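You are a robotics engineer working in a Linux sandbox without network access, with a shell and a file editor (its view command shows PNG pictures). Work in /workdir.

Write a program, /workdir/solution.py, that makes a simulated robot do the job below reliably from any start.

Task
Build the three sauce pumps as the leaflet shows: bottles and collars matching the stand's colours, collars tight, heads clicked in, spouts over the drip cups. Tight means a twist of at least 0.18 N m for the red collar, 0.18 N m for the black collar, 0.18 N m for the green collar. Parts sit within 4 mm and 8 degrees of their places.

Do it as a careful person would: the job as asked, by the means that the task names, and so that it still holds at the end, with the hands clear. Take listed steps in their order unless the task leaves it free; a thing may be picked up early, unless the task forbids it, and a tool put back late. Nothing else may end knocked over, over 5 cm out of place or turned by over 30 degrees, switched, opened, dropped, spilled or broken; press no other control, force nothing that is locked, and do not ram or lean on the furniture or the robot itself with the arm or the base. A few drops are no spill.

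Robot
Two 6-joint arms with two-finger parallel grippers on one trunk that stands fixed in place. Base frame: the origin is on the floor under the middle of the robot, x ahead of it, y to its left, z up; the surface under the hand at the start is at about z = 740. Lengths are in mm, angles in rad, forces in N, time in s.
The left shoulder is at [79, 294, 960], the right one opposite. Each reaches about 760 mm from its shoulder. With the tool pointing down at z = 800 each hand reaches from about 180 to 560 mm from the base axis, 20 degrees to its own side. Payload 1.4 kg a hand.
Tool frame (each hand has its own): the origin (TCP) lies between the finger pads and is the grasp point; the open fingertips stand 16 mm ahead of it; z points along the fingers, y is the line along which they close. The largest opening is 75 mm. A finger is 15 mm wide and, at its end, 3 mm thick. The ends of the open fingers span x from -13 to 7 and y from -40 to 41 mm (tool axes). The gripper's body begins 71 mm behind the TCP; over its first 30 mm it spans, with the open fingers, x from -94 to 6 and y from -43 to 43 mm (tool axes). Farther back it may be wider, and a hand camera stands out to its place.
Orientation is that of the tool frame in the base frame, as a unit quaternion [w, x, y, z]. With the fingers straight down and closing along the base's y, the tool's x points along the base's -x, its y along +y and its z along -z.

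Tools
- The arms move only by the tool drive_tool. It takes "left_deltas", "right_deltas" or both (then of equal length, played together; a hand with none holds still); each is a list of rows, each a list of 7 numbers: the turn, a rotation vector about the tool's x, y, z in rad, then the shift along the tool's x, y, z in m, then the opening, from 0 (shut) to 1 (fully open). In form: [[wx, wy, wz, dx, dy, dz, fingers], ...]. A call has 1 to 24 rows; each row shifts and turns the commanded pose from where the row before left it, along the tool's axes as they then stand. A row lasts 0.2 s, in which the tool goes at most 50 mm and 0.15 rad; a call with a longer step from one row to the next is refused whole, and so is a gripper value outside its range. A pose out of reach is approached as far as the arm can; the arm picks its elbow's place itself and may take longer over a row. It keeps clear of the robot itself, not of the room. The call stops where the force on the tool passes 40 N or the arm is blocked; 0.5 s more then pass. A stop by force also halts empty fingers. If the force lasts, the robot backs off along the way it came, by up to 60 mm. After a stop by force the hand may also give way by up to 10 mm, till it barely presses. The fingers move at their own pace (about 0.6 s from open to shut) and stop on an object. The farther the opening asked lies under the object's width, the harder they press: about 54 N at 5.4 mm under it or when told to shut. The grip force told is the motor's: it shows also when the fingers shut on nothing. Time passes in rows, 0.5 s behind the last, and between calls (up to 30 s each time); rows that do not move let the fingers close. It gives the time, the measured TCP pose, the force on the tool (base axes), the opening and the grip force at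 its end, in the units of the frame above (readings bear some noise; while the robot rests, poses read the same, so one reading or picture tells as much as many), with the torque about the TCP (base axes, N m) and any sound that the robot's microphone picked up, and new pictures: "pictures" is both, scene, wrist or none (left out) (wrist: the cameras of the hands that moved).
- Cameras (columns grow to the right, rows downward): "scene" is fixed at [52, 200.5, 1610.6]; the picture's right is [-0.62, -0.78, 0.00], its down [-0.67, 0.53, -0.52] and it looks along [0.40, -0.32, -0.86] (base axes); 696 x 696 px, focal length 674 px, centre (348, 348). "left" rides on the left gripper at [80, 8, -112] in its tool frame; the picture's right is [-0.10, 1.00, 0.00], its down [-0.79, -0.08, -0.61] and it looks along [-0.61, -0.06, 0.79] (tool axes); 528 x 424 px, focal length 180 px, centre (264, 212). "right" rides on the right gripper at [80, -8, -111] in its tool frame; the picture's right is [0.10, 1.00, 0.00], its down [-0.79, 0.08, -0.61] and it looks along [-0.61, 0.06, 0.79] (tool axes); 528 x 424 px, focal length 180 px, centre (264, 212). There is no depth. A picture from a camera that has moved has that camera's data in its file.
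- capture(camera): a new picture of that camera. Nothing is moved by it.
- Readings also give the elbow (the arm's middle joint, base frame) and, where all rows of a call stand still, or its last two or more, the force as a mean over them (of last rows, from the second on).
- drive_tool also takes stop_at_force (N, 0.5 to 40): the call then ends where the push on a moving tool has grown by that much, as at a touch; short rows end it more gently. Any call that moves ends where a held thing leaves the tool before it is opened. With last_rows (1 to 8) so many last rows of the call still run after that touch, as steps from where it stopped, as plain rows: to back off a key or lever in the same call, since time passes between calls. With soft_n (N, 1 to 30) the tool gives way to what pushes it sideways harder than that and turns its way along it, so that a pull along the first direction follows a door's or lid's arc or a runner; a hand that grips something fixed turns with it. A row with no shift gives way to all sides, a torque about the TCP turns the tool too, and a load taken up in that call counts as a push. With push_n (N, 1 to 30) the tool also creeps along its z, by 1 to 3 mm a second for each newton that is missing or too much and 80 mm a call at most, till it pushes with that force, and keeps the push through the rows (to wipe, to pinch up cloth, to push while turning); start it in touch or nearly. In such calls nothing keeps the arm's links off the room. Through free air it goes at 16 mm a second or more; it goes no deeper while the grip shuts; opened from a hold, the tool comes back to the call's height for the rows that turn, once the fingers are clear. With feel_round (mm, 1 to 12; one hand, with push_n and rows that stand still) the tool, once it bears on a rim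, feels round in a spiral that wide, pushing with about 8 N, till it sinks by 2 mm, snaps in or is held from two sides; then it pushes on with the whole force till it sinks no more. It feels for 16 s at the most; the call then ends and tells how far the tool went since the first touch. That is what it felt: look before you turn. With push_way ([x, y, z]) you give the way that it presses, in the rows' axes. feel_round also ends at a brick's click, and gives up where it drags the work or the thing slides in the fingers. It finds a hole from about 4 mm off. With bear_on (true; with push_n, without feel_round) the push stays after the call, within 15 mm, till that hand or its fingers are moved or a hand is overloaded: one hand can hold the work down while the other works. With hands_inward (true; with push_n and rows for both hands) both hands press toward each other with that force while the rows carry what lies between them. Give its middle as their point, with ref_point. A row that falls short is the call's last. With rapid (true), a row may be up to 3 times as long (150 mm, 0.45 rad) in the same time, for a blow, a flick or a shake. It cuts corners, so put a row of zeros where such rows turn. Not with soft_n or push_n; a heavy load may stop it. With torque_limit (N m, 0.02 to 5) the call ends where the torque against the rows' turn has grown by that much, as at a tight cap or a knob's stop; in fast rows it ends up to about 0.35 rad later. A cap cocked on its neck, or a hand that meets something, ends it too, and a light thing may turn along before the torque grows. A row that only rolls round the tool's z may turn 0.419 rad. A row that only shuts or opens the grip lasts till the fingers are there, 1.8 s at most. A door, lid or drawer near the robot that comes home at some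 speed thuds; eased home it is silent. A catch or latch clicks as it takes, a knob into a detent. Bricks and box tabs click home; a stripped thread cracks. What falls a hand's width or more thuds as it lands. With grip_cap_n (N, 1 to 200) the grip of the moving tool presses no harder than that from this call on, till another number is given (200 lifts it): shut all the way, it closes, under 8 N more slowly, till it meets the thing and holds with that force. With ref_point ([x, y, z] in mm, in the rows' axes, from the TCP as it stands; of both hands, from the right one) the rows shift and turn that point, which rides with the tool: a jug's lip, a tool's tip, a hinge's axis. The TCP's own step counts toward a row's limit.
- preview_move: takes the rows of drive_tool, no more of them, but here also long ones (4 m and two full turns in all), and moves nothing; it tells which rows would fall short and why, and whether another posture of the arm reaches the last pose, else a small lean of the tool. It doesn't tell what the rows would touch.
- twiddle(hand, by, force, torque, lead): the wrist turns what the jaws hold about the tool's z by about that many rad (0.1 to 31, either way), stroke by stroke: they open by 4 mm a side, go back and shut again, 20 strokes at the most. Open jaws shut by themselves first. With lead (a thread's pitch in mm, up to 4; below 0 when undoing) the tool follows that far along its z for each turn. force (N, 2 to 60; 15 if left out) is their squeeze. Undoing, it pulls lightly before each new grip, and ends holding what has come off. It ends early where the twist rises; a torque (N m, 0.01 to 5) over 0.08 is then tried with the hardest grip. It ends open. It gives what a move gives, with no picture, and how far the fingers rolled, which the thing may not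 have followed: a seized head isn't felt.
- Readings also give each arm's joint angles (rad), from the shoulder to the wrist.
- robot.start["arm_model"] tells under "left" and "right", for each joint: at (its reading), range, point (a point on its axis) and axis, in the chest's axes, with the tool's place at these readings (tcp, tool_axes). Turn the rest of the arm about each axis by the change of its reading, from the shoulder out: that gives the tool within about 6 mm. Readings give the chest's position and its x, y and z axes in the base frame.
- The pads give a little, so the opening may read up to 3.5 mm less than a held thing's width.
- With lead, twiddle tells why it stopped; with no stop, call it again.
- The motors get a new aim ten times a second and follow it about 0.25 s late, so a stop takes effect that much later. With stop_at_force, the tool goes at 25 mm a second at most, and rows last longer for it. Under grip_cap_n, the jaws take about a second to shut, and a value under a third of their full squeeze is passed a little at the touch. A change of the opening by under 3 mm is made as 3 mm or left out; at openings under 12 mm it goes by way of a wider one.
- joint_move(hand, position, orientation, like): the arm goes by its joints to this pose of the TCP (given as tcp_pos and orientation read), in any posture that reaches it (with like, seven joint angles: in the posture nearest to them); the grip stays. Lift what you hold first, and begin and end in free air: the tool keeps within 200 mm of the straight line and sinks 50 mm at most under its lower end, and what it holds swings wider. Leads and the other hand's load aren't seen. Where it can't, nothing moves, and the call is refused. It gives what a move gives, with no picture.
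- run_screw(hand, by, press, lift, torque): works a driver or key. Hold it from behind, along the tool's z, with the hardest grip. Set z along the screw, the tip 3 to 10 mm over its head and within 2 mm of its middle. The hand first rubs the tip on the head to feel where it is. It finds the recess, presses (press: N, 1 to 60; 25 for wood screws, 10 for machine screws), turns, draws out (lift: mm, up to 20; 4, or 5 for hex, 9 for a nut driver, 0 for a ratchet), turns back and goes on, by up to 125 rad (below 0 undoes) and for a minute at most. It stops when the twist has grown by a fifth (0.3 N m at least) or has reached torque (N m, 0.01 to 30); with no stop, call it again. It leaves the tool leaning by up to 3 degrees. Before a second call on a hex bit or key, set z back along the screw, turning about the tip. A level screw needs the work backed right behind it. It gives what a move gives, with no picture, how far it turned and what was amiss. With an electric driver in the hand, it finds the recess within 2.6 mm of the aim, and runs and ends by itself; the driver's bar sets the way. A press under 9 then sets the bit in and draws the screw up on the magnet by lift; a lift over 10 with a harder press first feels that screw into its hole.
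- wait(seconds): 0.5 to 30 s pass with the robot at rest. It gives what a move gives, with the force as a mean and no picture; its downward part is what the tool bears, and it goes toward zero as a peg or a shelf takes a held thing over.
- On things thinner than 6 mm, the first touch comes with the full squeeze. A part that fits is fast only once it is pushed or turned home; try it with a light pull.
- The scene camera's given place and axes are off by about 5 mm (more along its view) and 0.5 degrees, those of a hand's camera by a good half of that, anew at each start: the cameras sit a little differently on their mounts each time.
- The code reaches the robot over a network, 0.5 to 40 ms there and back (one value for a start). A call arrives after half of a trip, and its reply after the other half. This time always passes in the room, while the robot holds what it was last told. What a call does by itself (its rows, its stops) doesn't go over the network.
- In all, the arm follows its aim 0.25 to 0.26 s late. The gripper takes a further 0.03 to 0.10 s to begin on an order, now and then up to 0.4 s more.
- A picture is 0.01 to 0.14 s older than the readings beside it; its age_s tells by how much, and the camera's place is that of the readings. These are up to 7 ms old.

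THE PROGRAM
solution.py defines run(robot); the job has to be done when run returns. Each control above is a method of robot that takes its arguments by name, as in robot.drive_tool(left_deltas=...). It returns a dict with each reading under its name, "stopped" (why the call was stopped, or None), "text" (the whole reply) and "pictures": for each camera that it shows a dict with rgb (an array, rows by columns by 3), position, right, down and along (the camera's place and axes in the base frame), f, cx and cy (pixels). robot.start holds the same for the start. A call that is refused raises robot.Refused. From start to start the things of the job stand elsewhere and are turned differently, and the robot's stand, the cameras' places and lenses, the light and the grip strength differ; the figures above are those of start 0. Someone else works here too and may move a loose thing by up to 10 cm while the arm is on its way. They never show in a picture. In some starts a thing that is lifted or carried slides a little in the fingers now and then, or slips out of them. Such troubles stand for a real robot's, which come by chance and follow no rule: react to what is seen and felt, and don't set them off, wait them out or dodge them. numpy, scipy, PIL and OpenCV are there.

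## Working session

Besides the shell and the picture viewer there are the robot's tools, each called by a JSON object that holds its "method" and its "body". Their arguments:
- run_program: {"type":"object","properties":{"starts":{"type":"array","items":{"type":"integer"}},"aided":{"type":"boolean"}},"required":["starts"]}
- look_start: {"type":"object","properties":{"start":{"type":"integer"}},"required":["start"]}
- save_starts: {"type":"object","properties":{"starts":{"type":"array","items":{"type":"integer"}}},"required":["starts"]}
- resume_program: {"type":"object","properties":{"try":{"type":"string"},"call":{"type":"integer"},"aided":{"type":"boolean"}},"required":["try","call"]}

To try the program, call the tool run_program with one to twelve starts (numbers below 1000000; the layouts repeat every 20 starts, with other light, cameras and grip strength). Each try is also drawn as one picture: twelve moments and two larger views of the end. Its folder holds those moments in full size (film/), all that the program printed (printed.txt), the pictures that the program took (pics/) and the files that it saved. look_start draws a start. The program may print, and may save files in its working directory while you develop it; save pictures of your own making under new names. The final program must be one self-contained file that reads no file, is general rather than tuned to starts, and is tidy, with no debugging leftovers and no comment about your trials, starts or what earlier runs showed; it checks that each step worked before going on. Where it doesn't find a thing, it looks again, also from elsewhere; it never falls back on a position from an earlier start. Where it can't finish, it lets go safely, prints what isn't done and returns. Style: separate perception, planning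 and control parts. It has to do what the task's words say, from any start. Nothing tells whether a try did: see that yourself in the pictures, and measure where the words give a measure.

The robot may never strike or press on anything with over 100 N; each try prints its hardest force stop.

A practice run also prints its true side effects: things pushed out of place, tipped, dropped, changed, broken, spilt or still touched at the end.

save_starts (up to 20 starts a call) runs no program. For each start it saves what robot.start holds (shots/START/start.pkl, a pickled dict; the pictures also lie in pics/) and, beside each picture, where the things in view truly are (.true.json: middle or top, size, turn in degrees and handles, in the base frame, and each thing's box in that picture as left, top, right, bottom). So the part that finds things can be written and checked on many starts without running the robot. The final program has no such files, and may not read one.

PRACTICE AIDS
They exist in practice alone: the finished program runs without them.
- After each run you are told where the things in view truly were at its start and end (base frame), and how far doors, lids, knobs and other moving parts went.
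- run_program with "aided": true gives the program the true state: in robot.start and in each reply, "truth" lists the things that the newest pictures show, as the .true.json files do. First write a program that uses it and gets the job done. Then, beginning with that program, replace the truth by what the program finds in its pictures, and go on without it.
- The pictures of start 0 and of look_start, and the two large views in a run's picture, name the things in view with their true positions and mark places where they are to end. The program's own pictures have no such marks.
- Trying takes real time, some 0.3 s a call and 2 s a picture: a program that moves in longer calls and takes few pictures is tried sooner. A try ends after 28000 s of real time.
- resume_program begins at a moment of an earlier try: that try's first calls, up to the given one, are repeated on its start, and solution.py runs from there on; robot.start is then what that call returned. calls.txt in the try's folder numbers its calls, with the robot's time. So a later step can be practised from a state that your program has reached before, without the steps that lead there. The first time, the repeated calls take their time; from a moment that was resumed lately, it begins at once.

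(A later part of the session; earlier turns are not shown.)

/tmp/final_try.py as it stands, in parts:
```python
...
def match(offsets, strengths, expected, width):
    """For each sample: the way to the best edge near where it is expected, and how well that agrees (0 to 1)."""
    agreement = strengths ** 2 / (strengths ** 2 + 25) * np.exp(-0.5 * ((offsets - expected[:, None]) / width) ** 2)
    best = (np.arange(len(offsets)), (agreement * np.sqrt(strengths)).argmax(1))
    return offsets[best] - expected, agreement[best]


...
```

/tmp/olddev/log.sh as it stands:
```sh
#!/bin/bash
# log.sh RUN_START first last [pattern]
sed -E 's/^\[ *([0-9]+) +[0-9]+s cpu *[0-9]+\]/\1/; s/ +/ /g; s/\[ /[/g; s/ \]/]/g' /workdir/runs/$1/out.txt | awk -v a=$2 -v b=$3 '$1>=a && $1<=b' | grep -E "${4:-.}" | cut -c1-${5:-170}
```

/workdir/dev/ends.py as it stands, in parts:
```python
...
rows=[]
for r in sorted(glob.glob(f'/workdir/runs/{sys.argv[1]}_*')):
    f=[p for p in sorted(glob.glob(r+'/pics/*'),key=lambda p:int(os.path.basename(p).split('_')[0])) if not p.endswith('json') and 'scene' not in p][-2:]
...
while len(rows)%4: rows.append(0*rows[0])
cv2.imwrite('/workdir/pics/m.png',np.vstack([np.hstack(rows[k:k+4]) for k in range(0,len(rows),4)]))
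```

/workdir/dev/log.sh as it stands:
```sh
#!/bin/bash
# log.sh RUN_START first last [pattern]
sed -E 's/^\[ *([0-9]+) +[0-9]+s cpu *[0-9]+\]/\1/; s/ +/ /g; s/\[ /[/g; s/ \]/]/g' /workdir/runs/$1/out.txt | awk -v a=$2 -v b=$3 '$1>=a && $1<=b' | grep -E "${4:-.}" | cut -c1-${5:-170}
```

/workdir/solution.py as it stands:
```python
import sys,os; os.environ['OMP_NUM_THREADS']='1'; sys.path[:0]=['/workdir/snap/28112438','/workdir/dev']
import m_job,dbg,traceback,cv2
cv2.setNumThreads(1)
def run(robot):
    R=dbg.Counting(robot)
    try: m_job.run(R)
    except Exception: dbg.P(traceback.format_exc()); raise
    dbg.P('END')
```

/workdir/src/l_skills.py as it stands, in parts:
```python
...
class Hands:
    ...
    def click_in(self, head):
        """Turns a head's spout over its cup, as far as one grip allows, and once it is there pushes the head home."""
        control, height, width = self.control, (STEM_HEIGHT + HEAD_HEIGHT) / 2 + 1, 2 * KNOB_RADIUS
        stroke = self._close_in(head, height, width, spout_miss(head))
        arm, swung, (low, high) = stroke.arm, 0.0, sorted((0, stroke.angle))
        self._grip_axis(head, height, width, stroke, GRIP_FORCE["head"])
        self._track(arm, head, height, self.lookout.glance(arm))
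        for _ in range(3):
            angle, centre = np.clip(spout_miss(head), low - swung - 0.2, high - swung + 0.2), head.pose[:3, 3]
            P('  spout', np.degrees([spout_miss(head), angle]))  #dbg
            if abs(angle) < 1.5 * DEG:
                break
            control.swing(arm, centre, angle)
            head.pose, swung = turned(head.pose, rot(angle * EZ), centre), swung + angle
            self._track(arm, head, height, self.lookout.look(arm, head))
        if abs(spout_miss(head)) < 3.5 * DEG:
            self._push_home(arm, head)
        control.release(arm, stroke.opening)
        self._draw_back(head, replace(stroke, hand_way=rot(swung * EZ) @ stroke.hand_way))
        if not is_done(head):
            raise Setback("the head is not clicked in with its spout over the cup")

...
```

{"method": "run_program", "body": {"starts": [276,277,278,279,280,281,282,283,288,297,300,303], "aided": false}}

```text
start 276: the program ran to its end; ended at 1277 s after 1019 calls; force stops 0; side effects: none; picture: runs/059_start276/film.png
truly, at the start (base frame, mm): red bottle middle [479.0, 8.0, 802.0], turned -131.0 degrees; pump tube middle [531.0, -444.0, 761.0], turned -103.0 degrees; spring middle [595.0, -294.0, 768.0], turned -139.0 degrees; drip cup middle [315.0, -130.0, 760.0], turned -90.0 degrees; black bottle middle [642.0, 92.0, 792.0], turned 15.0 degrees; pump tube middle [280.0, -444.0, 758.0], turned 22.0 degrees; spring middle [595.0, -262.0, 768.0], turned -104.0 degrees; drip cup middle [315.0, -52.0, 760.0], turned -90.0 degrees; green bottle middle [537.0, 136.0, 802.0], turned -7.0 degrees; pump tube middle [565.0, -500.0, 816.0], turned -90.0 degrees; spring middle [495.0, -575.0, 758.0], turned -131.0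 degrees; drip cup middle [307.0, 102.0, 760.0], turned 35.0 degrees; red collar middle [380.0, -10.0, 758.0], turned -90.0 degrees; pump head middle [371.0, -390.0, 773.0], turned -90.0 degrees; black collar middle [252.0, -67.0, 748.0], turned -164.0 degrees; pump head middle [282.0, -246.0, 750.0], turned -112.0 degrees
truly, at the end (base frame, mm): red bottle middle [496.0, -110.0, 810.0], turned 179.0 degrees; pump tube middle [496.0, -270.0, 828.0], turned 126.0 degrees; drip cup middle [429.0, -190.0, 768.0], turned -102.0 degrees; black bottle middle [496.0, -190.0, 810.0], turned 0.0 degrees; pump tube middle [496.0, -111.0, 828.0], turned 62.0 degrees; spring middle [496.0, -190.0, 882.0], turned 171.0 degrees; drip cup middle [429.0, -110.0, 768.0], turned -64.0 degrees; green bottle middle [495.0, -270.0, 810.0], turned -1.0 degrees; pump tube middle [495.0, -190.0, 828.0], turned -52.0 degrees; spring middle [497.0, -111.0, 882.0], turned 132.0 degrees; drip cup middle [429.0, -270.0, 768.0], turned 74.0 degrees; red collar middle [496.0, -110.0, 858.0], turned 87.0 degrees; pump head middle [467.0, -110.0, 897.0], turned -92.0 degrees; black collar middle [496.0, -190.0, 858.0], turned -68.0 degrees; pump head middle [467.0, -269.0, 897.0], turned -91.0 degrees; green collar middle [495.0, -270.0, 858.0], turned 25.0 degrees
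All three pumps are built.

start 277: the program ran to its end; ended at 1439 s after 1154 calls; force stops 0; side effects: none; picture: runs/059_start277/film.png
truly, at the start (base frame, mm): red bottle middle [566.0, 72.0, 802.0], turned -176.0 degrees; pump tube middle [419.0, -365.0, 762.0], turned -91.0 degrees; spring middle [596.0, -402.0, 768.0], turned -120.0 degrees; drip cup middle [259.0, -77.0, 754.0], turned 32.0 degrees; black bottle middle [588.0, -58.0, 802.0], turned -100.0 degrees; pump tube middle [593.0, -163.0, 762.0], turned 145.0 degrees; spring middle [510.0, -333.0, 768.0], turned 83.0 degrees; drip cup middle [294.0, 40.0, 760.0], turned -78.0 degrees; green bottle middle [442.0, 197.0, 802.0], turned 110.0 degrees; pump tube middle [605.0, -484.0, 800.0], turned 32.0 degrees; spring middle [402.0, -531.0, 758.0], turned 85.0 degrees; drip cup middle [303.0, 117.0, 760.0], turned -141.0 degrees; red collar middle [380.0, 40.0, 758.0], turned -90.0 degrees; pump head middle [329.0, -169.0, 760.0], turned 162.0 degrees; black collar middle [380.0, 113.0, 758.0], turned -90.0 degrees; pump head middle [335.0, -289.0, 760.0], turned 140.0 degrees
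truly, at the end (base frame, mm): red bottle middle [497.0, -60.0, 810.0], turned 179.0 degrees; pump tube middle [497.0, -60.0, 828.0], turned 92.0 degrees; spring middle [495.0, -221.0, 882.0], turned -4.0 degrees; drip cup middle [429.0, -220.0, 768.0], turned 168.0 degrees; black bottle middle [497.0, -141.0, 810.0], turned -91.0 degrees; pump tube middle [494.0, -221.0, 828.0], turned 91.0 degrees; spring middle [497.0, -142.0, 882.0], turned -17.0 degrees; drip cup middle [430.0, -140.0, 768.0], turned 71.0 degrees; green bottle middle [495.0, -221.0, 810.0], turned 88.0 degrees; pump tube middle [496.0, -142.0, 828.0], turned 91.0 degrees; spring middle [497.0, -60.0, 882.0], turned -73.0 degrees; drip cup middle [431.0, -60.0, 768.0], turned 28.0 degrees; red collar middle [497.0, -60.0, 858.0], turned -162.0 degrees; pump head middle [465.0, -221.0, 897.0], turned -90.0 degrees; black collar middle [497.0, -141.0, 858.0], turned 45.0 degrees; pump head middle [467.0, -141.0, 897.0], turned -92.0 degrees
All three pumps are built.

start 278: the program ran to its end; ended at 1324 s after 1011 calls; force stops 0; side effects: none; picture: runs/059_start278/film.png
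truly, at the start (base frame, mm): red bottle middle [631.0, -50.0, 802.0], turned -97.0 degrees; pump tube middle [585.0, -350.0, 761.0], turned -16.0 degrees; spring middle [668.0, -208.0, 752.0], turned -76.0 degrees; drip cup middle [378.0, -178.0, 760.0], turned 75.0 degrees; black bottle middle [537.0, 131.0, 802.0], turned 93.0 degrees; pump tube middle [636.0, -303.0, 760.0], turned 135.0 degrees; spring middle [636.0, -260.0, 768.0], turned 161.0 degrees; drip cup middle [497.0, 49.0, 760.0], turned 31.0 degrees; green bottle middle [649.0, 100.0, 802.0], turned -83.0 degrees; pump tube middle [615.0, -500.0, 816.0], turned -90.0 degrees; spring middle [528.0, -581.0, 758.0], turned 153.0 degrees; drip cup middle [316.0, 59.0, 756.0], turned -57.0 degrees; red collar middle [345.0, 153.0, 758.0], turned 96.0 degrees; pump head middle [549.0, -471.0, 760.0], turned -173.0 degrees; black collar middle [338.0, -25.0, 758.0], turned -51.0 degrees; pump head middle [345.0, -470.0, 754.0], turned 87.0 degrees
truly, at the end (base frame, mm): red bottle middle [546.0, -110.0, 810.0], turned -90.0 degrees; pump tube middle [545.0, -269.0, 828.0], turned 145.0 degrees; drip cup middle [479.0, -190.0, 768.0], turned -48.0 degrees; black bottle middle [546.0, -190.0, 810.0], turned 90.0 degrees; pump tube middle [546.0, -110.0, 828.0], turned 42.0 degrees; spring middle [547.0, -189.0, 882.0], turned 92.0 degrees; drip cup middle [479.0, -109.0, 768.0], turned -120.0 degrees; green bottle middle [546.0, -269.0, 810.0], turned -180.0 degrees; pump tube middle [547.0, -190.0, 828.0], turned -106.0 degrees; spring middle [547.0, -110.0, 882.0], turned 82.0 degrees; drip cup middle [480.0, -270.0, 768.0], turned 87.0 degrees; red collar middle [546.0, -110.0, 858.0], turned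 87.0 degrees; pump head middle [516.0, -269.0, 897.0], turned -90.0 degrees; black collar middle [546.0, -190.0, 858.0], turned 34.0 degrees; pump head middle [517.0, -109.0, 897.0], turned -91.0 degrees; green collar middle [546.0, -269.0, 858.0], turned 60.0 degrees
All three pumps are built.

start 279: the program ran to its end; ended at 1285 s after 1050 calls; force stops 0; side effects: none; picture: runs/059_start279/film.png
truly, at the start (base frame, mm): red bottle middle [517.0, -35.0, 802.0], turned 123.0 degrees; pump tube middle [387.0, -393.0, 762.0], turned 108.0 degrees; spring middle [576.0, -454.0, 768.0], turned 81.0 degrees; drip cup middle [365.0, -180.0, 760.0], turned -90.0 degrees; black bottle middle [537.0, 106.0, 802.0], turned 4.0 degrees; pump tube middle [499.0, -511.0, 765.0], turned 58.0 degrees; spring middle [395.0, -237.0, 768.0], turned -19.0 degrees; drip cup middle [365.0, -102.0, 760.0], turned -90.0 degrees; green bottle middle [687.0, 23.0, 796.0], turned -75.0 degrees; pump tube middle [615.0, -550.0, 816.0], turned -90.0 degrees; spring middle [578.0, -565.0, 768.0], turned 91.0 degrees; drip cup middle [303.0, -26.0, 750.0], turned -121.0 degrees; red collar middle [616.0, -66.0, 758.0], turned -155.0 degrees; pump head middle [347.0, -286.0, 754.0], turned 88.0 degrees; black collar middle [364.0, 104.0, 758.0], turned -15.0 degrees; pump head middle [428.0, -461.0, 760.0], turned 15.0 degrees
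truly, at the end (base frame, mm): red bottle middle [546.0, -159.0, 810.0], turned 90.0 degrees; pump tube middle [546.0, -160.0, 828.0], turned 57.0 degrees; drip cup middle [479.0, -240.0, 768.0], turned 152.0 degrees; black bottle middle [546.0, -240.0, 810.0], turned 1.0 degrees; pump tube middle [546.0, -320.0, 828.0], turned -171.0 degrees; spring middle [546.0, -161.0, 882.0], turned 150.0 degrees; drip cup middle [480.0, -160.0, 768.0], turned -66.0 degrees; green bottle middle [546.0, -320.0, 810.0], turned -180.0 degrees; pump tube middle [546.0, -240.0, 828.0], turned -113.0 degrees; drip cup middle [479.0, -320.0, 768.0], turned 100.0 degrees; red collar middle [546.0, -159.0, 858.0], turned -22.0 degrees; pump head middle [517.0, -239.0, 897.0], turned -92.0 degrees; black collar middle [546.0, -240.0, 858.0], turned 106.0 degrees; pump head middle [517.0, -160.0, 897.0], turned -91.0 degrees; green collar middle [546.0, -320.0, 858.0], turned -8.0 degrees; pump head middle [517.0, -319.0, 897.0], turned -91.0 degrees
All three pumps are built.

start 280: the program ran to its end; ended at 1543 s after 1336 calls; force stops 0; side effects: none; picture: runs/059_start280/film.png
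truly, at the start (base frame, mm): red bottle middle [504.0, 114.0, 802.0], turned 72.0 degrees; pump tube middle [582.0, -368.0, 765.0], turned 12.0 degrees; drip cup middle [319.0, -198.0, 756.0], turned 167.0 degrees; black bottle middle [608.0, 36.0, 802.0], turned 72.0 degrees; pump tube middle [410.0, -357.0, 762.0], turned -51.0 degrees; spring middle [672.0, -324.0, 747.0], turned -90.0 degrees; drip cup middle [469.0, 10.0, 760.0], turned 177.0 degrees; green bottle middle [610.0, 115.0, 802.0], turned -90.0 degrees; pump tube middle [615.0, -500.0, 816.0], turned -90.0 degrees; spring middle [471.0, -542.0, 768.0], turned -133.0 degrees; drip cup middle [365.0, 26.0, 760.0], turned -90.0 degrees; red collar middle [359.0, 131.0, 758.0], turned -92.0 degrees; pump head middle [377.0, -428.0, 760.0], turned -178.0 degrees; black collar middle [301.0, -17.0, 748.0], turned 26.0 degrees; pump head middle [382.0, -271.0, 760.0], turned 85.0 degrees; green collar middle [430.0, 136.0, 758.0], turned -90.0 degrees
truly, at the end (base frame, mm): red bottle middle [547.0, -108.0, 810.0], turned -1.0 degrees; pump tube middle [545.0, -268.0, 828.0], turned -5.0 degrees; drip cup middle [479.0, -268.0, 768.0], turned -103.0 degrees; black bottle middle [546.0, -189.0, 810.0], turned 0.0 degrees; pump tube middle [546.0, -108.0, 828.0], turned -16.0 degrees; drip cup middle [480.0, -108.0, 768.0], turned 167.0 degrees; green bottle middle [545.0, -269.0, 810.0], turned 179.0 degrees; pump tube middle [545.0, -189.0, 828.0], turned -13.0 degrees; spring middle [547.0, -107.0, 882.0], turned 129.0 degrees; drip cup middle [480.0, -188.0, 768.0], turned -86.0 degrees; red collar middle [547.0, -108.0, 858.0], turned -99.0 degrees; pump head middle [516.0, -268.0, 897.0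], turned -90.0 degrees; black collar middle [546.0, -189.0, 858.0], turned 119.0 degrees; pump head middle [516.0, -188.0, 897.0], turned -92.0 degrees; green collar middle [546.0, -269.0, 858.0], turned 39.0 degrees; pump head middle [517.0, -107.0, 897.0], turned -92.0 degrees
All three pumps are built.

start 281: the program ran to its end; ended at 1121 s after 900 calls; force stops 0; side effects: none; picture: runs/059_start281/film.png
truly, at the start (base frame, mm): red bottle middle [535.0, 75.0, 802.0], turned 86.0 degrees; pump tube middle [370.0, -384.0, 762.0], turned -108.0 degrees; spring middle [342.0, -336.0, 768.0], turned 150.0 degrees; drip cup middle [324.0, 85.0, 758.0], turned 168.0 degrees; black bottle middle [600.0, -8.0, 802.0], turned -99.0 degrees; pump tube middle [573.0, -496.0, 762.0], turned -45.0 degrees; spring middle [343.0, -435.0, 768.0], turned 4.0 degrees; drip cup middle [491.0, -67.0, 760.0], turned -12.0 degrees; green bottle middle [624.0, 89.0, 802.0], turned 156.0 degrees; pump tube middle [642.0, -593.0, 762.0], turned -14.0 degrees; spring middle [521.0, -594.0, 768.0], turned -123.0 degrees; drip cup middle [321.0, -39.0, 757.0], turned -165.0 degrees; red collar middle [339.0, -211.0, 758.0], turned 50.0 degrees; pump head middle [421.0, -440.0, 773.0], turned -90.0 degrees; black collar middle [471.0, 8.0, 758.0], turned 105.0 degrees; pump head middle [421.0, -495.0, 773.0], turned -90.0 degrees
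truly, at the end (base frame, mm): red bottle middle [546.0, -160.0, 810.0], turned 90.0 degrees; pump tube middle [546.0, -160.0, 828.0], turned 49.0 degrees; drip cup middle [479.0, -320.0, 768.0], turned -57.0 degrees; black bottle middle [546.0, -241.0, 810.0], turned -89.0 degrees; pump tube middle [545.0, -241.0, 828.0], turned 140.0 degrees; drip cup middle [479.0, -160.0, 768.0], turned -4.0 degrees; green bottle middle [546.0, -320.0, 810.0], turned 90.0 degrees; pump tube middle [546.0, -320.0, 828.0], turned -11.0 degrees; drip cup middle [480.0, -240.0, 768.0], turned -1.0 degrees; red collar middle [546.0, -160.0, 858.0], turned 9.0 degrees; pump head middle [516.0, -241.0, 897.0], turned -89.0 degrees; black collar middle [546.0, -241.0, 858.0], turned -108.0 degrees; pump head middle [517.0, -318.0, 897.0], turned -93.0 degrees; green collar middle [546.0, -320.0, 858.0], turned -135.0 degrees; pump head middle [517.0, -159.0, 897.0], turned -92.0 degrees; red t-shirt middle [493.0, 252.0, 784.0], its own corners (two of the hem, then the upper outer ends) [[501.0, 158.0, 743.0], [474.0, 262.0, 742.0], [621.0, 171.0, 752.0], [433.0, 183.0, 741.0]], the middle of its top edge [525.0, 362.0, 745.0], 12% lying open
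All three pumps are built.

start 282: the program ran to its end; ended at 1186 s after 933 calls; force stops 0; side effects: none; picture: runs/059_start282/film.png
truly, at the start (base frame, mm): red bottle middle [466.0, 60.0, 802.0], turned 14.0 degrees; pump tube middle [524.0, -357.0, 761.0], turned 112.0 degrees; spring middle [481.0, -297.0, 768.0], turned -173.0 degrees; drip cup middle [275.0, -116.0, 758.0], turned -102.0 degrees; black bottle middle [579.0, -11.0, 802.0], turned 94.0 degrees; pump tube middle [312.0, -391.0, 762.0], turned 28.0 degrees; spring middle [565.0, -246.0, 768.0], turned -33.0 degrees; drip cup middle [295.0, -22.0, 760.0], turned -147.0 degrees; green bottle middle [547.0, 108.0, 802.0], turned 175.0 degrees; pump tube middle [565.0, -450.0, 816.0], turned -90.0 degrees; spring middle [368.0, -535.0, 758.0], turned 135.0 degrees; drip cup middle [263.0, 63.0, 755.0], turned 157.0 degrees; red collar middle [380.0, 40.0, 758.0], turned -90.0 degrees; pump head middle [400.0, -330.0, 760.0], turned -96.0 degrees; black collar middle [317.0, 164.0, 758.0], turned 12.0 degrees; pump head middle [316.0, -237.0, 760.0], turned 91.0 degrees
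truly, at the end (base frame, mm): red bottle middle [496.0, -60.0, 810.0], turned 0.0 degrees; pump tube middle [495.0, -221.0, 828.0], turned 24.0 degrees; drip cup middle [429.0, -140.0, 768.0], turned 30.0 degrees; black bottle middle [496.0, -140.0, 810.0], turned 89.0 degrees; pump tube middle [496.0, -60.0, 828.0], turned 77.0 degrees; spring middle [496.0, -222.0, 882.0], turned -120.0 degrees; drip cup middle [429.0, -60.0, 768.0], turned 49.0 degrees; green bottle middle [496.0, -221.0, 810.0], turned 90.0 degrees; pump tube middle [495.0, -140.0, 828.0], turned -61.0 degrees; drip cup middle [429.0, -220.0, 768.0], turned -106.0 degrees; red collar middle [496.0, -60.0, 858.0], turned -159.0 degrees; pump head middle [466.0, -140.0, 897.0], turned -90.0 degrees; black collar middle [496.0, -140.0, 858.0], turned 85.0 degrees; pump head middle [467.0, -59.0, 897.0], turned -92.0 degrees; green collar middle [496.0, -221.0, 858.0], turned 18.0 degrees; pump head middle [466.0, -220.0, 897.0], turned -93.0 degrees
All three pumps are built.

start 283: the program ran to its end; ended at 1884 s after 1594 calls; force stops 0; side effects: none; picture: runs/059_start283/film.png
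truly, at the start (base frame, mm): red bottle middle [625.0, 155.0, 802.0], turned 170.0 degrees; pump tube middle [447.0, -322.0, 762.0], turned -45.0 degrees; spring middle [460.0, -86.0, 768.0], turned 123.0 degrees; drip cup middle [358.0, -3.0, 750.0], turned 156.0 degrees; black bottle middle [742.0, 306.0, 792.0], turned 162.0 degrees; pump tube middle [726.0, -140.0, 751.0], turned -167.0 degrees; spring middle [718.0, -286.0, 758.0], turned 101.0 degrees; drip cup middle [397.0, 79.0, 760.0], turned -151.0 degrees; green bottle middle [476.0, 309.0, 802.0], turned -175.0 degrees; pump tube middle [700.0, -349.0, 758.0], turned -147.0 degrees; spring middle [415.0, -408.0, 758.0], turned -30.0 degrees; drip cup middle [539.0, 123.0, 760.0], turned -171.0 degrees; red collar middle [366.0, 175.0, 754.0], turned 61.0 degrees; pump head middle [397.0, -145.0, 757.0], turned -124.0 degrees; black collar middle [581.0, 237.0, 758.0], turned 144.0 degrees; pump head middle [467.0, -241.0, 760.0], turned -121.0 degrees
truly, at the end (base frame, mm): red bottle middle [596.0, 40.0, 810.0], turned -91.0 degrees; pump tube middle [596.0, -39.0, 828.0], turned 109.0 degrees; spring middle [597.0, 40.0, 882.0], turned 25.0 degrees; drip cup middle [529.0, -118.0, 768.0], turned 100.0 degrees; black bottle middle [596.0, -39.0, 810.0], turned 179.0 degrees; pump tube middle [597.0, 40.0, 828.0], turned -84.0 degrees; spring middle [595.0, -118.0, 882.0], turned 117.0 degrees; drip cup middle [530.0, -38.0, 768.0], turned 30.0 degrees; green bottle middle [594.0, -118.0, 810.0], turned 179.0 degrees; pump tube middle [594.0, -119.0, 828.0], turned 120.0 degrees; spring middle [596.0, -39.0, 882.0], turned 1.0 degrees; drip cup middle [531.0, 42.0, 768.0], turned 179.0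 degrees; red collar middle [596.0, 40.0, 858.0], turned -125.0 degrees; pump head middle [568.0, 40.0, 897.0], turned -89.0 degrees; black collar middle [596.0, -39.0, 858.0], turned -87.0 degrees; pump head middle [565.0, -118.0, 897.0], turned -90.0 degrees
All three pumps are built.

start 288: the program ran to its end; ended at 1407 s after 1089 calls; force stops 0; side effects: none; picture: runs/059_start288/film.png
truly, at the start (base frame, mm): red bottle middle [498.0, 57.0, 802.0], turned -103.0 degrees; pump tube middle [654.0, -407.0, 755.0], turned 27.0 degrees; spring middle [668.0, -314.0, 753.0], turned 139.0 degrees; drip cup middle [365.0, -180.0, 760.0], turned -90.0 degrees; black bottle middle [601.0, -18.0, 802.0], turned 72.0 degrees; pump tube middle [664.0, -247.0, 752.0], turned -25.0 degrees; spring middle [405.0, -364.0, 768.0], turned 25.0 degrees; drip cup middle [390.0, -91.0, 760.0], turned -19.0 degrees; green bottle middle [683.0, 77.0, 792.0], turned 1.0 degrees; pump tube middle [615.0, -550.0, 816.0], turned -90.0 degrees; spring middle [551.0, -649.0, 758.0], turned 138.0 degrees; drip cup middle [325.0, -10.0, 758.0], turned -87.0 degrees; red collar middle [349.0, 55.0, 758.0], turned -10.0 degrees; pump head middle [384.0, -413.0, 760.0], turned -23.0 degrees; black collar middle [464.0, -73.0, 758.0], turned 18.0 degrees; pump head middle [392.0, -274.0, 760.0], turned 84.0 degrees
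truly, at the end (base frame, mm): red bottle middle [546.0, -160.0, 810.0], turned -179.0 degrees; pump tube middle [546.0, -240.0, 828.0], turned -3.0 degrees; spring middle [547.0, -318.0, 882.0], turned -157.0 degrees; drip cup middle [479.0, -240.0, 768.0], turned 153.0 degrees; black bottle middle [546.0, -240.0, 810.0], turned -1.0 degrees; pump tube middle [546.0, -319.0, 828.0], turned -156.0 degrees; spring middle [546.0, -161.0, 882.0], turned -56.0 degrees; drip cup middle [479.0, -160.0, 768.0], turned 6.0 degrees; green bottle middle [545.0, -319.0, 810.0], turned -90.0 degrees; pump tube middle [546.0, -160.0, 828.0], turned -87.0 degrees; drip cup middle [480.0, -320.0, 768.0], turned 114.0 degrees; red collar middle [546.0, -160.0, 858.0], turned -93.0 degrees; pump head middle [517.0, -160.0, 897.0], turned -92.0 degrees; black collar middle [546.0, -240.0, 858.0], turned 168.0 degrees; pump head middle [517.0, -318.0, 897.0], turned -92.0 degrees; green collar middle [545.0, -319.0, 858.0], turned 166.0 degrees
All three pumps are built.

start 297: the program ran to its end; ended at 2022 s after 1558 calls; force stops 0; side effects: none; picture: runs/059_start297/film.png
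truly, at the start (base frame, mm): red bottle middle [566.0, 72.0, 802.0], turned -176.0 degrees; pump tube middle [419.0, -365.0, 762.0], turned -91.0 degrees; spring middle [596.0, -402.0, 768.0], turned -120.0 degrees; drip cup middle [259.0, -77.0, 754.0], turned 32.0 degrees; black bottle middle [588.0, -58.0, 802.0], turned -100.0 degrees; pump tube middle [593.0, -164.0, 762.0], turned 145.0 degrees; spring middle [510.0, -333.0, 768.0], turned 83.0 degrees; drip cup middle [294.0, 40.0, 760.0], turned -78.0 degrees; green bottle middle [442.0, 197.0, 802.0], turned 110.0 degrees; pump tube middle [605.0, -484.0, 800.0], turned 32.0 degrees; spring middle [402.0, -531.0, 758.0], turned 85.0 degrees; drip cup middle [303.0, 117.0, 760.0], turned -141.0 degrees; red collar middle [380.0, 40.0, 758.0], turned -90.0 degrees; pump head middle [329.0, -169.0, 760.0], turned 162.0 degrees; black collar middle [380.0, 113.0, 758.0], turned -90.0 degrees; pump head middle [334.0, -290.0, 760.0], turned 140.0 degrees
truly, at the end (base frame, mm): red bottle middle [497.0, -60.0, 810.0], turned 180.0 degrees; pump tube middle [497.0, -60.0, 828.0], turned 95.0 degrees; spring middle [496.0, -222.0, 882.0], turned 8.0 degrees; drip cup middle [429.0, -220.0, 768.0], turned 160.0 degrees; black bottle middle [496.0, -141.0, 810.0], turned -90.0 degrees; pump tube middle [496.0, -141.0, 828.0], turned 0.0 degrees; spring middle [497.0, -142.0, 882.0], turned -33.0 degrees; drip cup middle [430.0, -140.0, 768.0], turned 82.0 degrees; green bottle middle [495.0, -222.0, 810.0], turned 89.0 degrees; pump tube middle [495.0, -222.0, 828.0], turned -28.0 degrees; drip cup middle [431.0, -61.0, 768.0], turned 33.0 degrees; red collar middle [497.0, -60.0, 858.0], turned -144.0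 degrees; pump head middle [468.0, -59.0, 897.0], turned -92.0 degrees; black collar middle [496.0, -141.0, 858.0], turned -165.0 degrees; pump head middle [466.0, -221.0, 897.0], turned -92.0 degrees; green collar middle [495.0, -222.0, 858.0], turned -153.0 degrees
/workdir/snap/28112438/l_skills.py:226: RuntimeWarning: invalid value encountered in arccos
  P('STROKE', arm.name, np.degrees([angle, stroke.angle, np.arccos(-stroke.grip[2, 2])]))  #dbg
All three pumps are built.

start 300: the program ran to its end; ended at 1373 s after 1178 calls; force stops 0; side effects: none; picture: runs/059_start300/film.png
truly, at the start (base frame, mm): red bottle middle [504.0, 114.0, 802.0], turned 72.0 degrees; pump tube middle [582.0, -368.0, 765.0], turned 12.0 degrees; drip cup middle [319.0, -198.0, 756.0], turned 167.0 degrees; black bottle middle [608.0, 36.0, 802.0], turned 72.0 degrees; pump tube middle [410.0, -357.0, 762.0], turned -51.0 degrees; spring middle [672.0, -324.0, 747.0], turned -90.0 degrees; drip cup middle [469.0, 10.0, 760.0], turned 177.0 degrees; green bottle middle [610.0, 115.0, 802.0], turned -90.0 degrees; pump tube middle [615.0, -500.0, 816.0], turned -90.0 degrees; spring middle [471.0, -542.0, 768.0], turned -133.0 degrees; drip cup middle [365.0, 26.0, 760.0], turned -90.0 degrees; red collar middle [359.0, 131.0, 758.0], turned -92.0 degrees; pump head middle [377.0, -428.0, 760.0], turned -178.0 degrees; black collar middle [301.0, -17.0, 748.0], turned 26.0 degrees; pump head middle [382.0, -271.0, 760.0], turned 85.0 degrees; green collar middle [430.0, 136.0, 758.0], turned -90.0 degrees
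truly, at the end (base frame, mm): red bottle middle [548.0, -111.0, 810.0], turned -1.0 degrees; pump tube middle [547.0, -111.0, 828.0], turned 5.0 degrees; spring middle [548.0, -273.0, 882.0], turned -94.0 degrees; drip cup middle [481.0, -272.0, 768.0], turned -32.0 degrees; black bottle middle [547.0, -191.0, 810.0], turned 0.0 degrees; pump tube middle [547.0, -192.0, 828.0], turned 44.0 degrees; spring middle [548.0, -192.0, 882.0], turned -133.0 degrees; drip cup middle [481.0, -112.0, 768.0], turned 16.0 degrees; green bottle middle [547.0, -273.0, 810.0], turned 180.0 degrees; pump tube middle [547.0, -272.0, 828.0], turned -15.0 degrees; spring middle [548.0, -111.0, 882.0], turned 147.0 degrees; drip cup middle [481.0, -192.0, 768.0], turned 102.0 degrees; red collar middle [548.0, -111.0, 858.0], turned -100.0 degrees; pump head middle [518.0, -273.0, 897.0], turned -90.0 degrees; black collar middle [547.0, -191.0, 858.0], turned -23.0 degrees; pump head middle [518.0, -190.0, 897.0], turned -93.0 degrees
All three pumps are built.

start 303: the program ran to its end; ended at 1721 s after 1332 calls; force stops 0; side effects: none; picture: runs/059_start303/film.png
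truly, at the start (base frame, mm): red bottle middle [625.0, 155.0, 802.0], turned 170.0 degrees; pump tube middle [447.0, -322.0, 762.0], turned -45.0 degrees; spring middle [460.0, -86.0, 768.0], turned 123.0 degrees; drip cup middle [358.0, -3.0, 750.0], turned 156.0 degrees; black bottle middle [742.0, 306.0, 792.0], turned 162.0 degrees; pump tube middle [726.0, -140.0, 751.0], turned -167.0 degrees; spring middle [718.0, -286.0, 758.0], turned 101.0 degrees; drip cup middle [397.0, 79.0, 760.0], turned -151.0 degrees; green bottle middle [476.0, 309.0, 802.0], turned -175.0 degrees; pump tube middle [700.0, -349.0, 758.0], turned -147.0 degrees; spring middle [415.0, -408.0, 758.0], turned -30.0 degrees; drip cup middle [539.0, 123.0, 760.0], turned -171.0 degrees; red collar middle [366.0, 175.0, 754.0], turned 61.0 degrees; pump head middle [397.0, -145.0, 757.0], turned -124.0 degrees; black collar middle [581.0, 237.0, 758.0], turned 144.0 degrees; pump head middle [467.0, -241.0, 760.0], turned -121.0 degrees
truly, at the end (base frame, mm): red bottle middle [597.0, 39.0, 810.0], turned 179.0 degrees; pump tube middle [595.0, -40.0, 828.0], turned 104.0 degrees; drip cup middle [528.0, -119.0, 768.0], turned 85.0 degrees; black bottle middle [595.0, -40.0, 810.0], turned 89.0 degrees; spring middle [595.0, -120.0, 882.0], turned 29.0 degrees; drip cup middle [529.0, -39.0, 768.0], turned 147.0 degrees; green bottle middle [593.0, -119.0, 810.0], turned 179.0 degrees; pump tube middle [594.0, -120.0, 828.0], turned 124.0 degrees; spring middle [596.0, -41.0, 882.0], turned -104.0 degrees; drip cup middle [531.0, 41.0, 768.0], turned -179.0 degrees; red collar middle [597.0, 39.0, 858.0], turned 69.0 degrees; black collar middle [595.0, -40.0, 858.0], turned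 -93.0 degrees; pump head middle [565.0, -118.0, 897.0], turned -93.0 degrees; green collar middle [593.0, -119.0, 858.0], turned -171.0 degrees; pump head middle [566.0, -39.0, 897.0], turned -92.0 degrees; red t-shirt middle [542.0, 452.0, 784.0], its own corners (two of the hem, then the upper outer ends) [[550.0, 358.0, 743.0], [523.0, 463.0, 742.0], [671.0, 372.0, 752.0], [483.0, 383.0, 741.0]], the middle of its top edge [574.0, 563.0, 745.0], 12% lying open
All three pumps are built.
```

```bash
cd /workdir; grep -l CRASH runs/059_*/out.txt; for r in runs/059_*; do s=$(basename $r); echo "== $s: $(dev/log.sh $s 0 9999 SETBACK 200 | sed 's/SETBACK //; s/the //; s/ None//; s/\[.*//; s/is not clicked in with its spout over the cup/unturned/' | tr '\n' ';')"; done; grep -h "heard" runs/059_*/replies.txt | sed 's/.*heard//' | sort | uniq -c; cat > dev/springs.py <<'E'
"springs.py RUN: the last 'sits' picture of each seated spring -> pics/m.png"
import sys,glob,re,cv2,numpy as np
rows=[]
for r in sorted(glob.glob(f'/workdir/runs/{sys.argv[1]}_*')):
    last={}
    for l in open(r+'/out.txt'):
        m=re.match(r'\[\s*(\d+).*mouth (\w+) \[(.+)\]',l)
        if m and glob.glob(f'{r}/dbg/{int(m.group(1)):04d}_*_sits.jpg'): last[m.group(2)]=int(m.group(1))
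    for c in ('red','black','green'):
        im=np.zeros((170,170,3),np.uint8)
        if c in last:
            a=cv2.imread(sorted(glob.glob(f'{r}/dbg/{last[c]:04d}_*_sits.jpg'))[-1]); h,w=a.shape[:2]
            im=cv2.resize(a[h//5:-h//5,w//5:-w//5],(170,170),interpolation=cv2.INTER_AREA)
        cv2.putText(im,f"{r[-3:]} {c}",(3,14),0,.45,(0,255,255),1,cv2.LINE_AA); rows.append(im)
rows+=[rows[0]*0]*(-len(rows)%9)
cv2.imwrite('/workdir/pics/m.png',np.vstack([np.hstack(rows[k:k+9]) for k in range(0,len(rows),9)]))
E
python dev/springs.py 059; cp pics/m.png pics/m2.png; python dev/ends.py 059
```

```text
== 059_start276: 245 green bottle does not go in;
== 059_start277: 977 head unturned;
== 059_start278: 
== 059_start279: 86 drip cup does not sit right ;128 drip cup is not where it was ;858 spring does not go in;
== 059_start280: 295 tube has left the hand ;582 fingers have missed the black collar ;1271 head does not go in;
== 059_start281: 
== 059_start282: 433 black collar is not where it was ;
== 059_start283: 439 black bottle does not go in;597 tube is not where it was ;1076 spring does not go in;1347 head does not go in;1410 head unturned;1454 head unturned;1548 head unturned;1569 head unturned;
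== 059_start288: 130 out of reach;1017 fingers have missed the head ;
== 059_start297: 849 spring does not go in;1168 head does not go in;1257 head does not go in;1382 head does not go in;1453 head unturned;
== 059_start300: 288 green bottle does not go in;
== 059_start303: 495 tube is not where it was ;519 tube is not where it was ;1170 head unturned;1196 head unturned;
      1 : pop
     37 : snap
```

View /workdir/pics/m2.png

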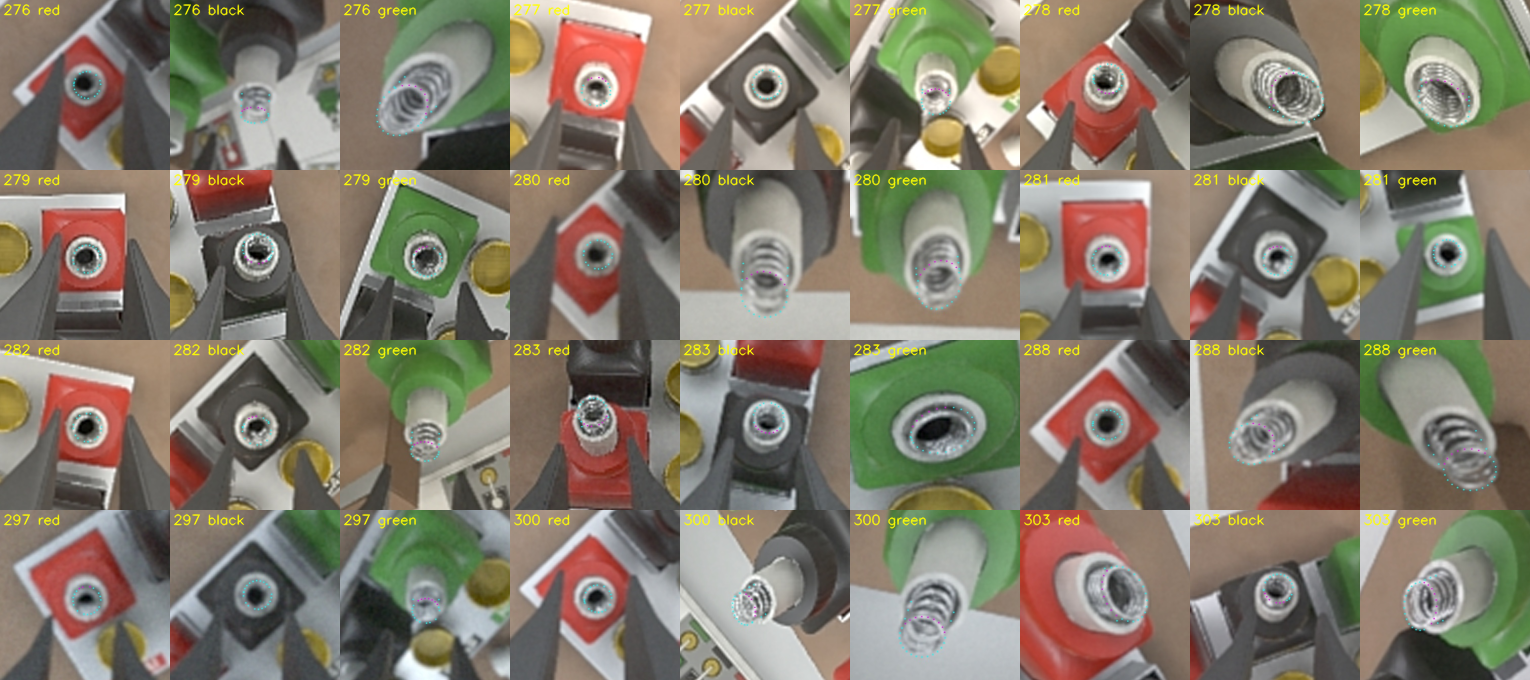

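View /workdir/pics/m.png

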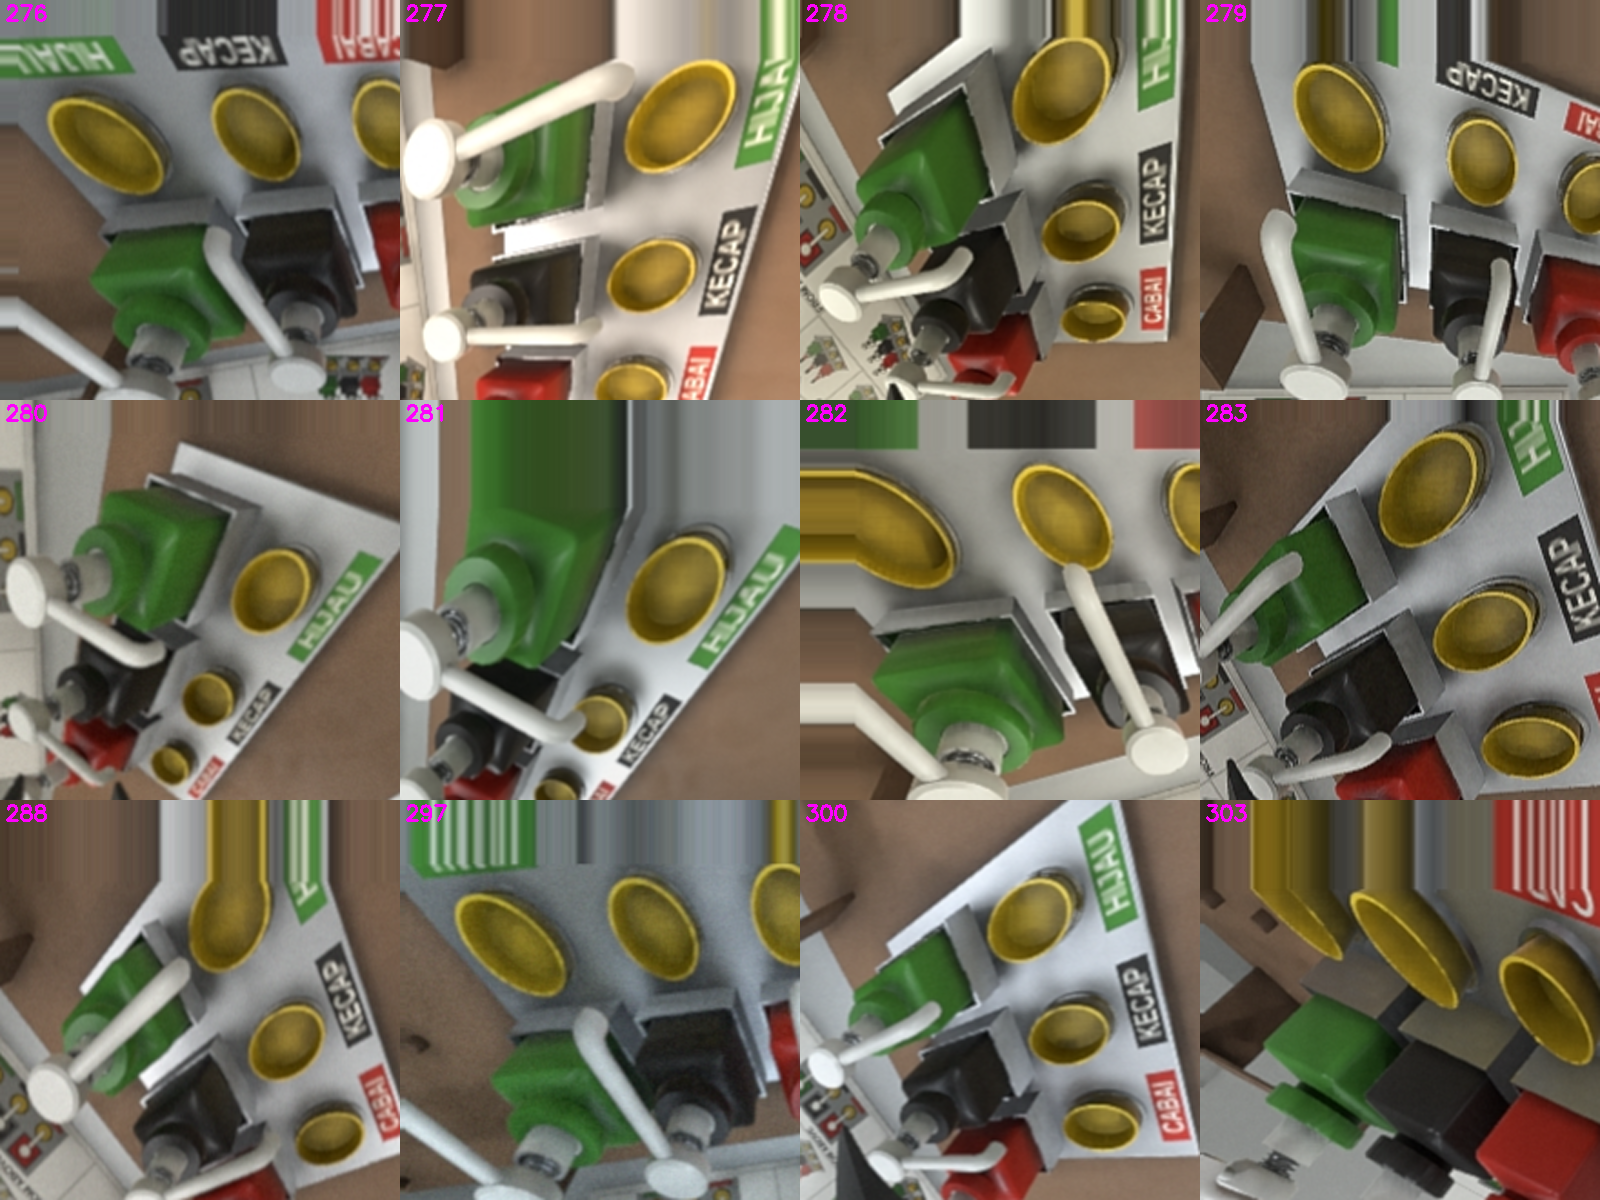

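```bash
cd /workdir && python dev/mk.py final && wc -l solution.py && python dev/unused.py solution.py; awk 'length>120' solution.py | head; grep -n -i -E "dbg|debug|truth|open\(|import " solution.py | head -40; cp solution.py snap/final_060.py; ls snap | tail
```

```text
3746 solution.py
twice []
7:import copy
8:import heapq
9:import itertools
10:import re
11:from collections import Counter
12:from dataclasses import dataclass, replace
14:import cv2
15:import numpy as np
16:from scipy import ndimage
17:from scipy.linalg import block_diag
18:from scipy.sparse.csgraph import dijkstra
19:from scipy.spatial import ConvexHull
20:from scipy.spatial.transform import Rotation
1141:    """Brings a view's pose near to the truth when its guess may be far off."""
28073058
28090318
28101854
28110007
28110945
28111733
28112438
before_tidy
final_052.py
final_060.py
```

```bash
cd /workdir && grep -n "#" solution.py | head -150; grep -n -i -E "\bstart [0-9]|run [0-9]|trial|earlier run|practice" solution.py | head
```

```text
22:# ======================================================================================================================
23:# Geometry
24:# ======================================================================================================================
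298:# ======================================================================================================================
299:# Models of the things and of the hand. The origin of the board's frame is the middle of the board's top.
300:# ======================================================================================================================
551:# In the leaflet's order.
562:# Cuts through a finger from its tip back: z, front and rear x, and the inner and outer face beyond the half opening.
631:# ======================================================================================================================
632:# Kinematics, and the difference between an arm's readings and where it truly is
633:# ======================================================================================================================
641:# The robot keeps these balls on its hand, as point and radius, off its chassis and the columns under its shoulders.
841:# ======================================================================================================================
842:# Perception: pictures, and fitting models to their edges
843:# ======================================================================================================================
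848:# How far from its expected place a fit accepts an edge, round by round, in pixels.
1167:# ======================================================================================================================
1168:# Perception: what is known of the room, and where the hands' cameras are in it
1169:# ======================================================================================================================
1296:# ======================================================================================================================
1297:# Perception: finding the loose things
1298:# ======================================================================================================================
1708:# ======================================================================================================================
1709:# Perception: keeping track of the parts that are known
1710:# ======================================================================================================================
1953:# ======================================================================================================================
1954:# Planning: clearances, paths and places to look from
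1955:# ======================================================================================================================
2198:# ======================================================================================================================
2199:# Planning: how a part is taken, and by way of which resting places it gets to its goal
2200:# ======================================================================================================================
2693:# ======================================================================================================================
2694:# Planning: where parts go in the pumps, and the strokes that turn them there
2695:# ======================================================================================================================
2839:# ======================================================================================================================
2840:# Control
2841:# ======================================================================================================================
3023:# ======================================================================================================================
3024:# Control: looking
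3025:# ======================================================================================================================
3166:# ======================================================================================================================
3167:# Control: handling the parts
3168:# ======================================================================================================================
3506:# ======================================================================================================================
3507:# The job
3508:# ======================================================================================================================
1108:        trials = [Body(b.shape, pose @ inverse(body.pose) @ b.pose) for b in (body, *along)]
1109:        found = [Edges(view, trials, list(scene) + trials) for view in views]
1501:                trials = pose @ shift(kind.anchor) @ frame(rot(steps[:, :3]), steps[:, 3:]) @ shift(-kind.anchor)
1502:                likeness = self.likeness(kind, trials)
1503:                pose = trials[likeness.argmax()]
```

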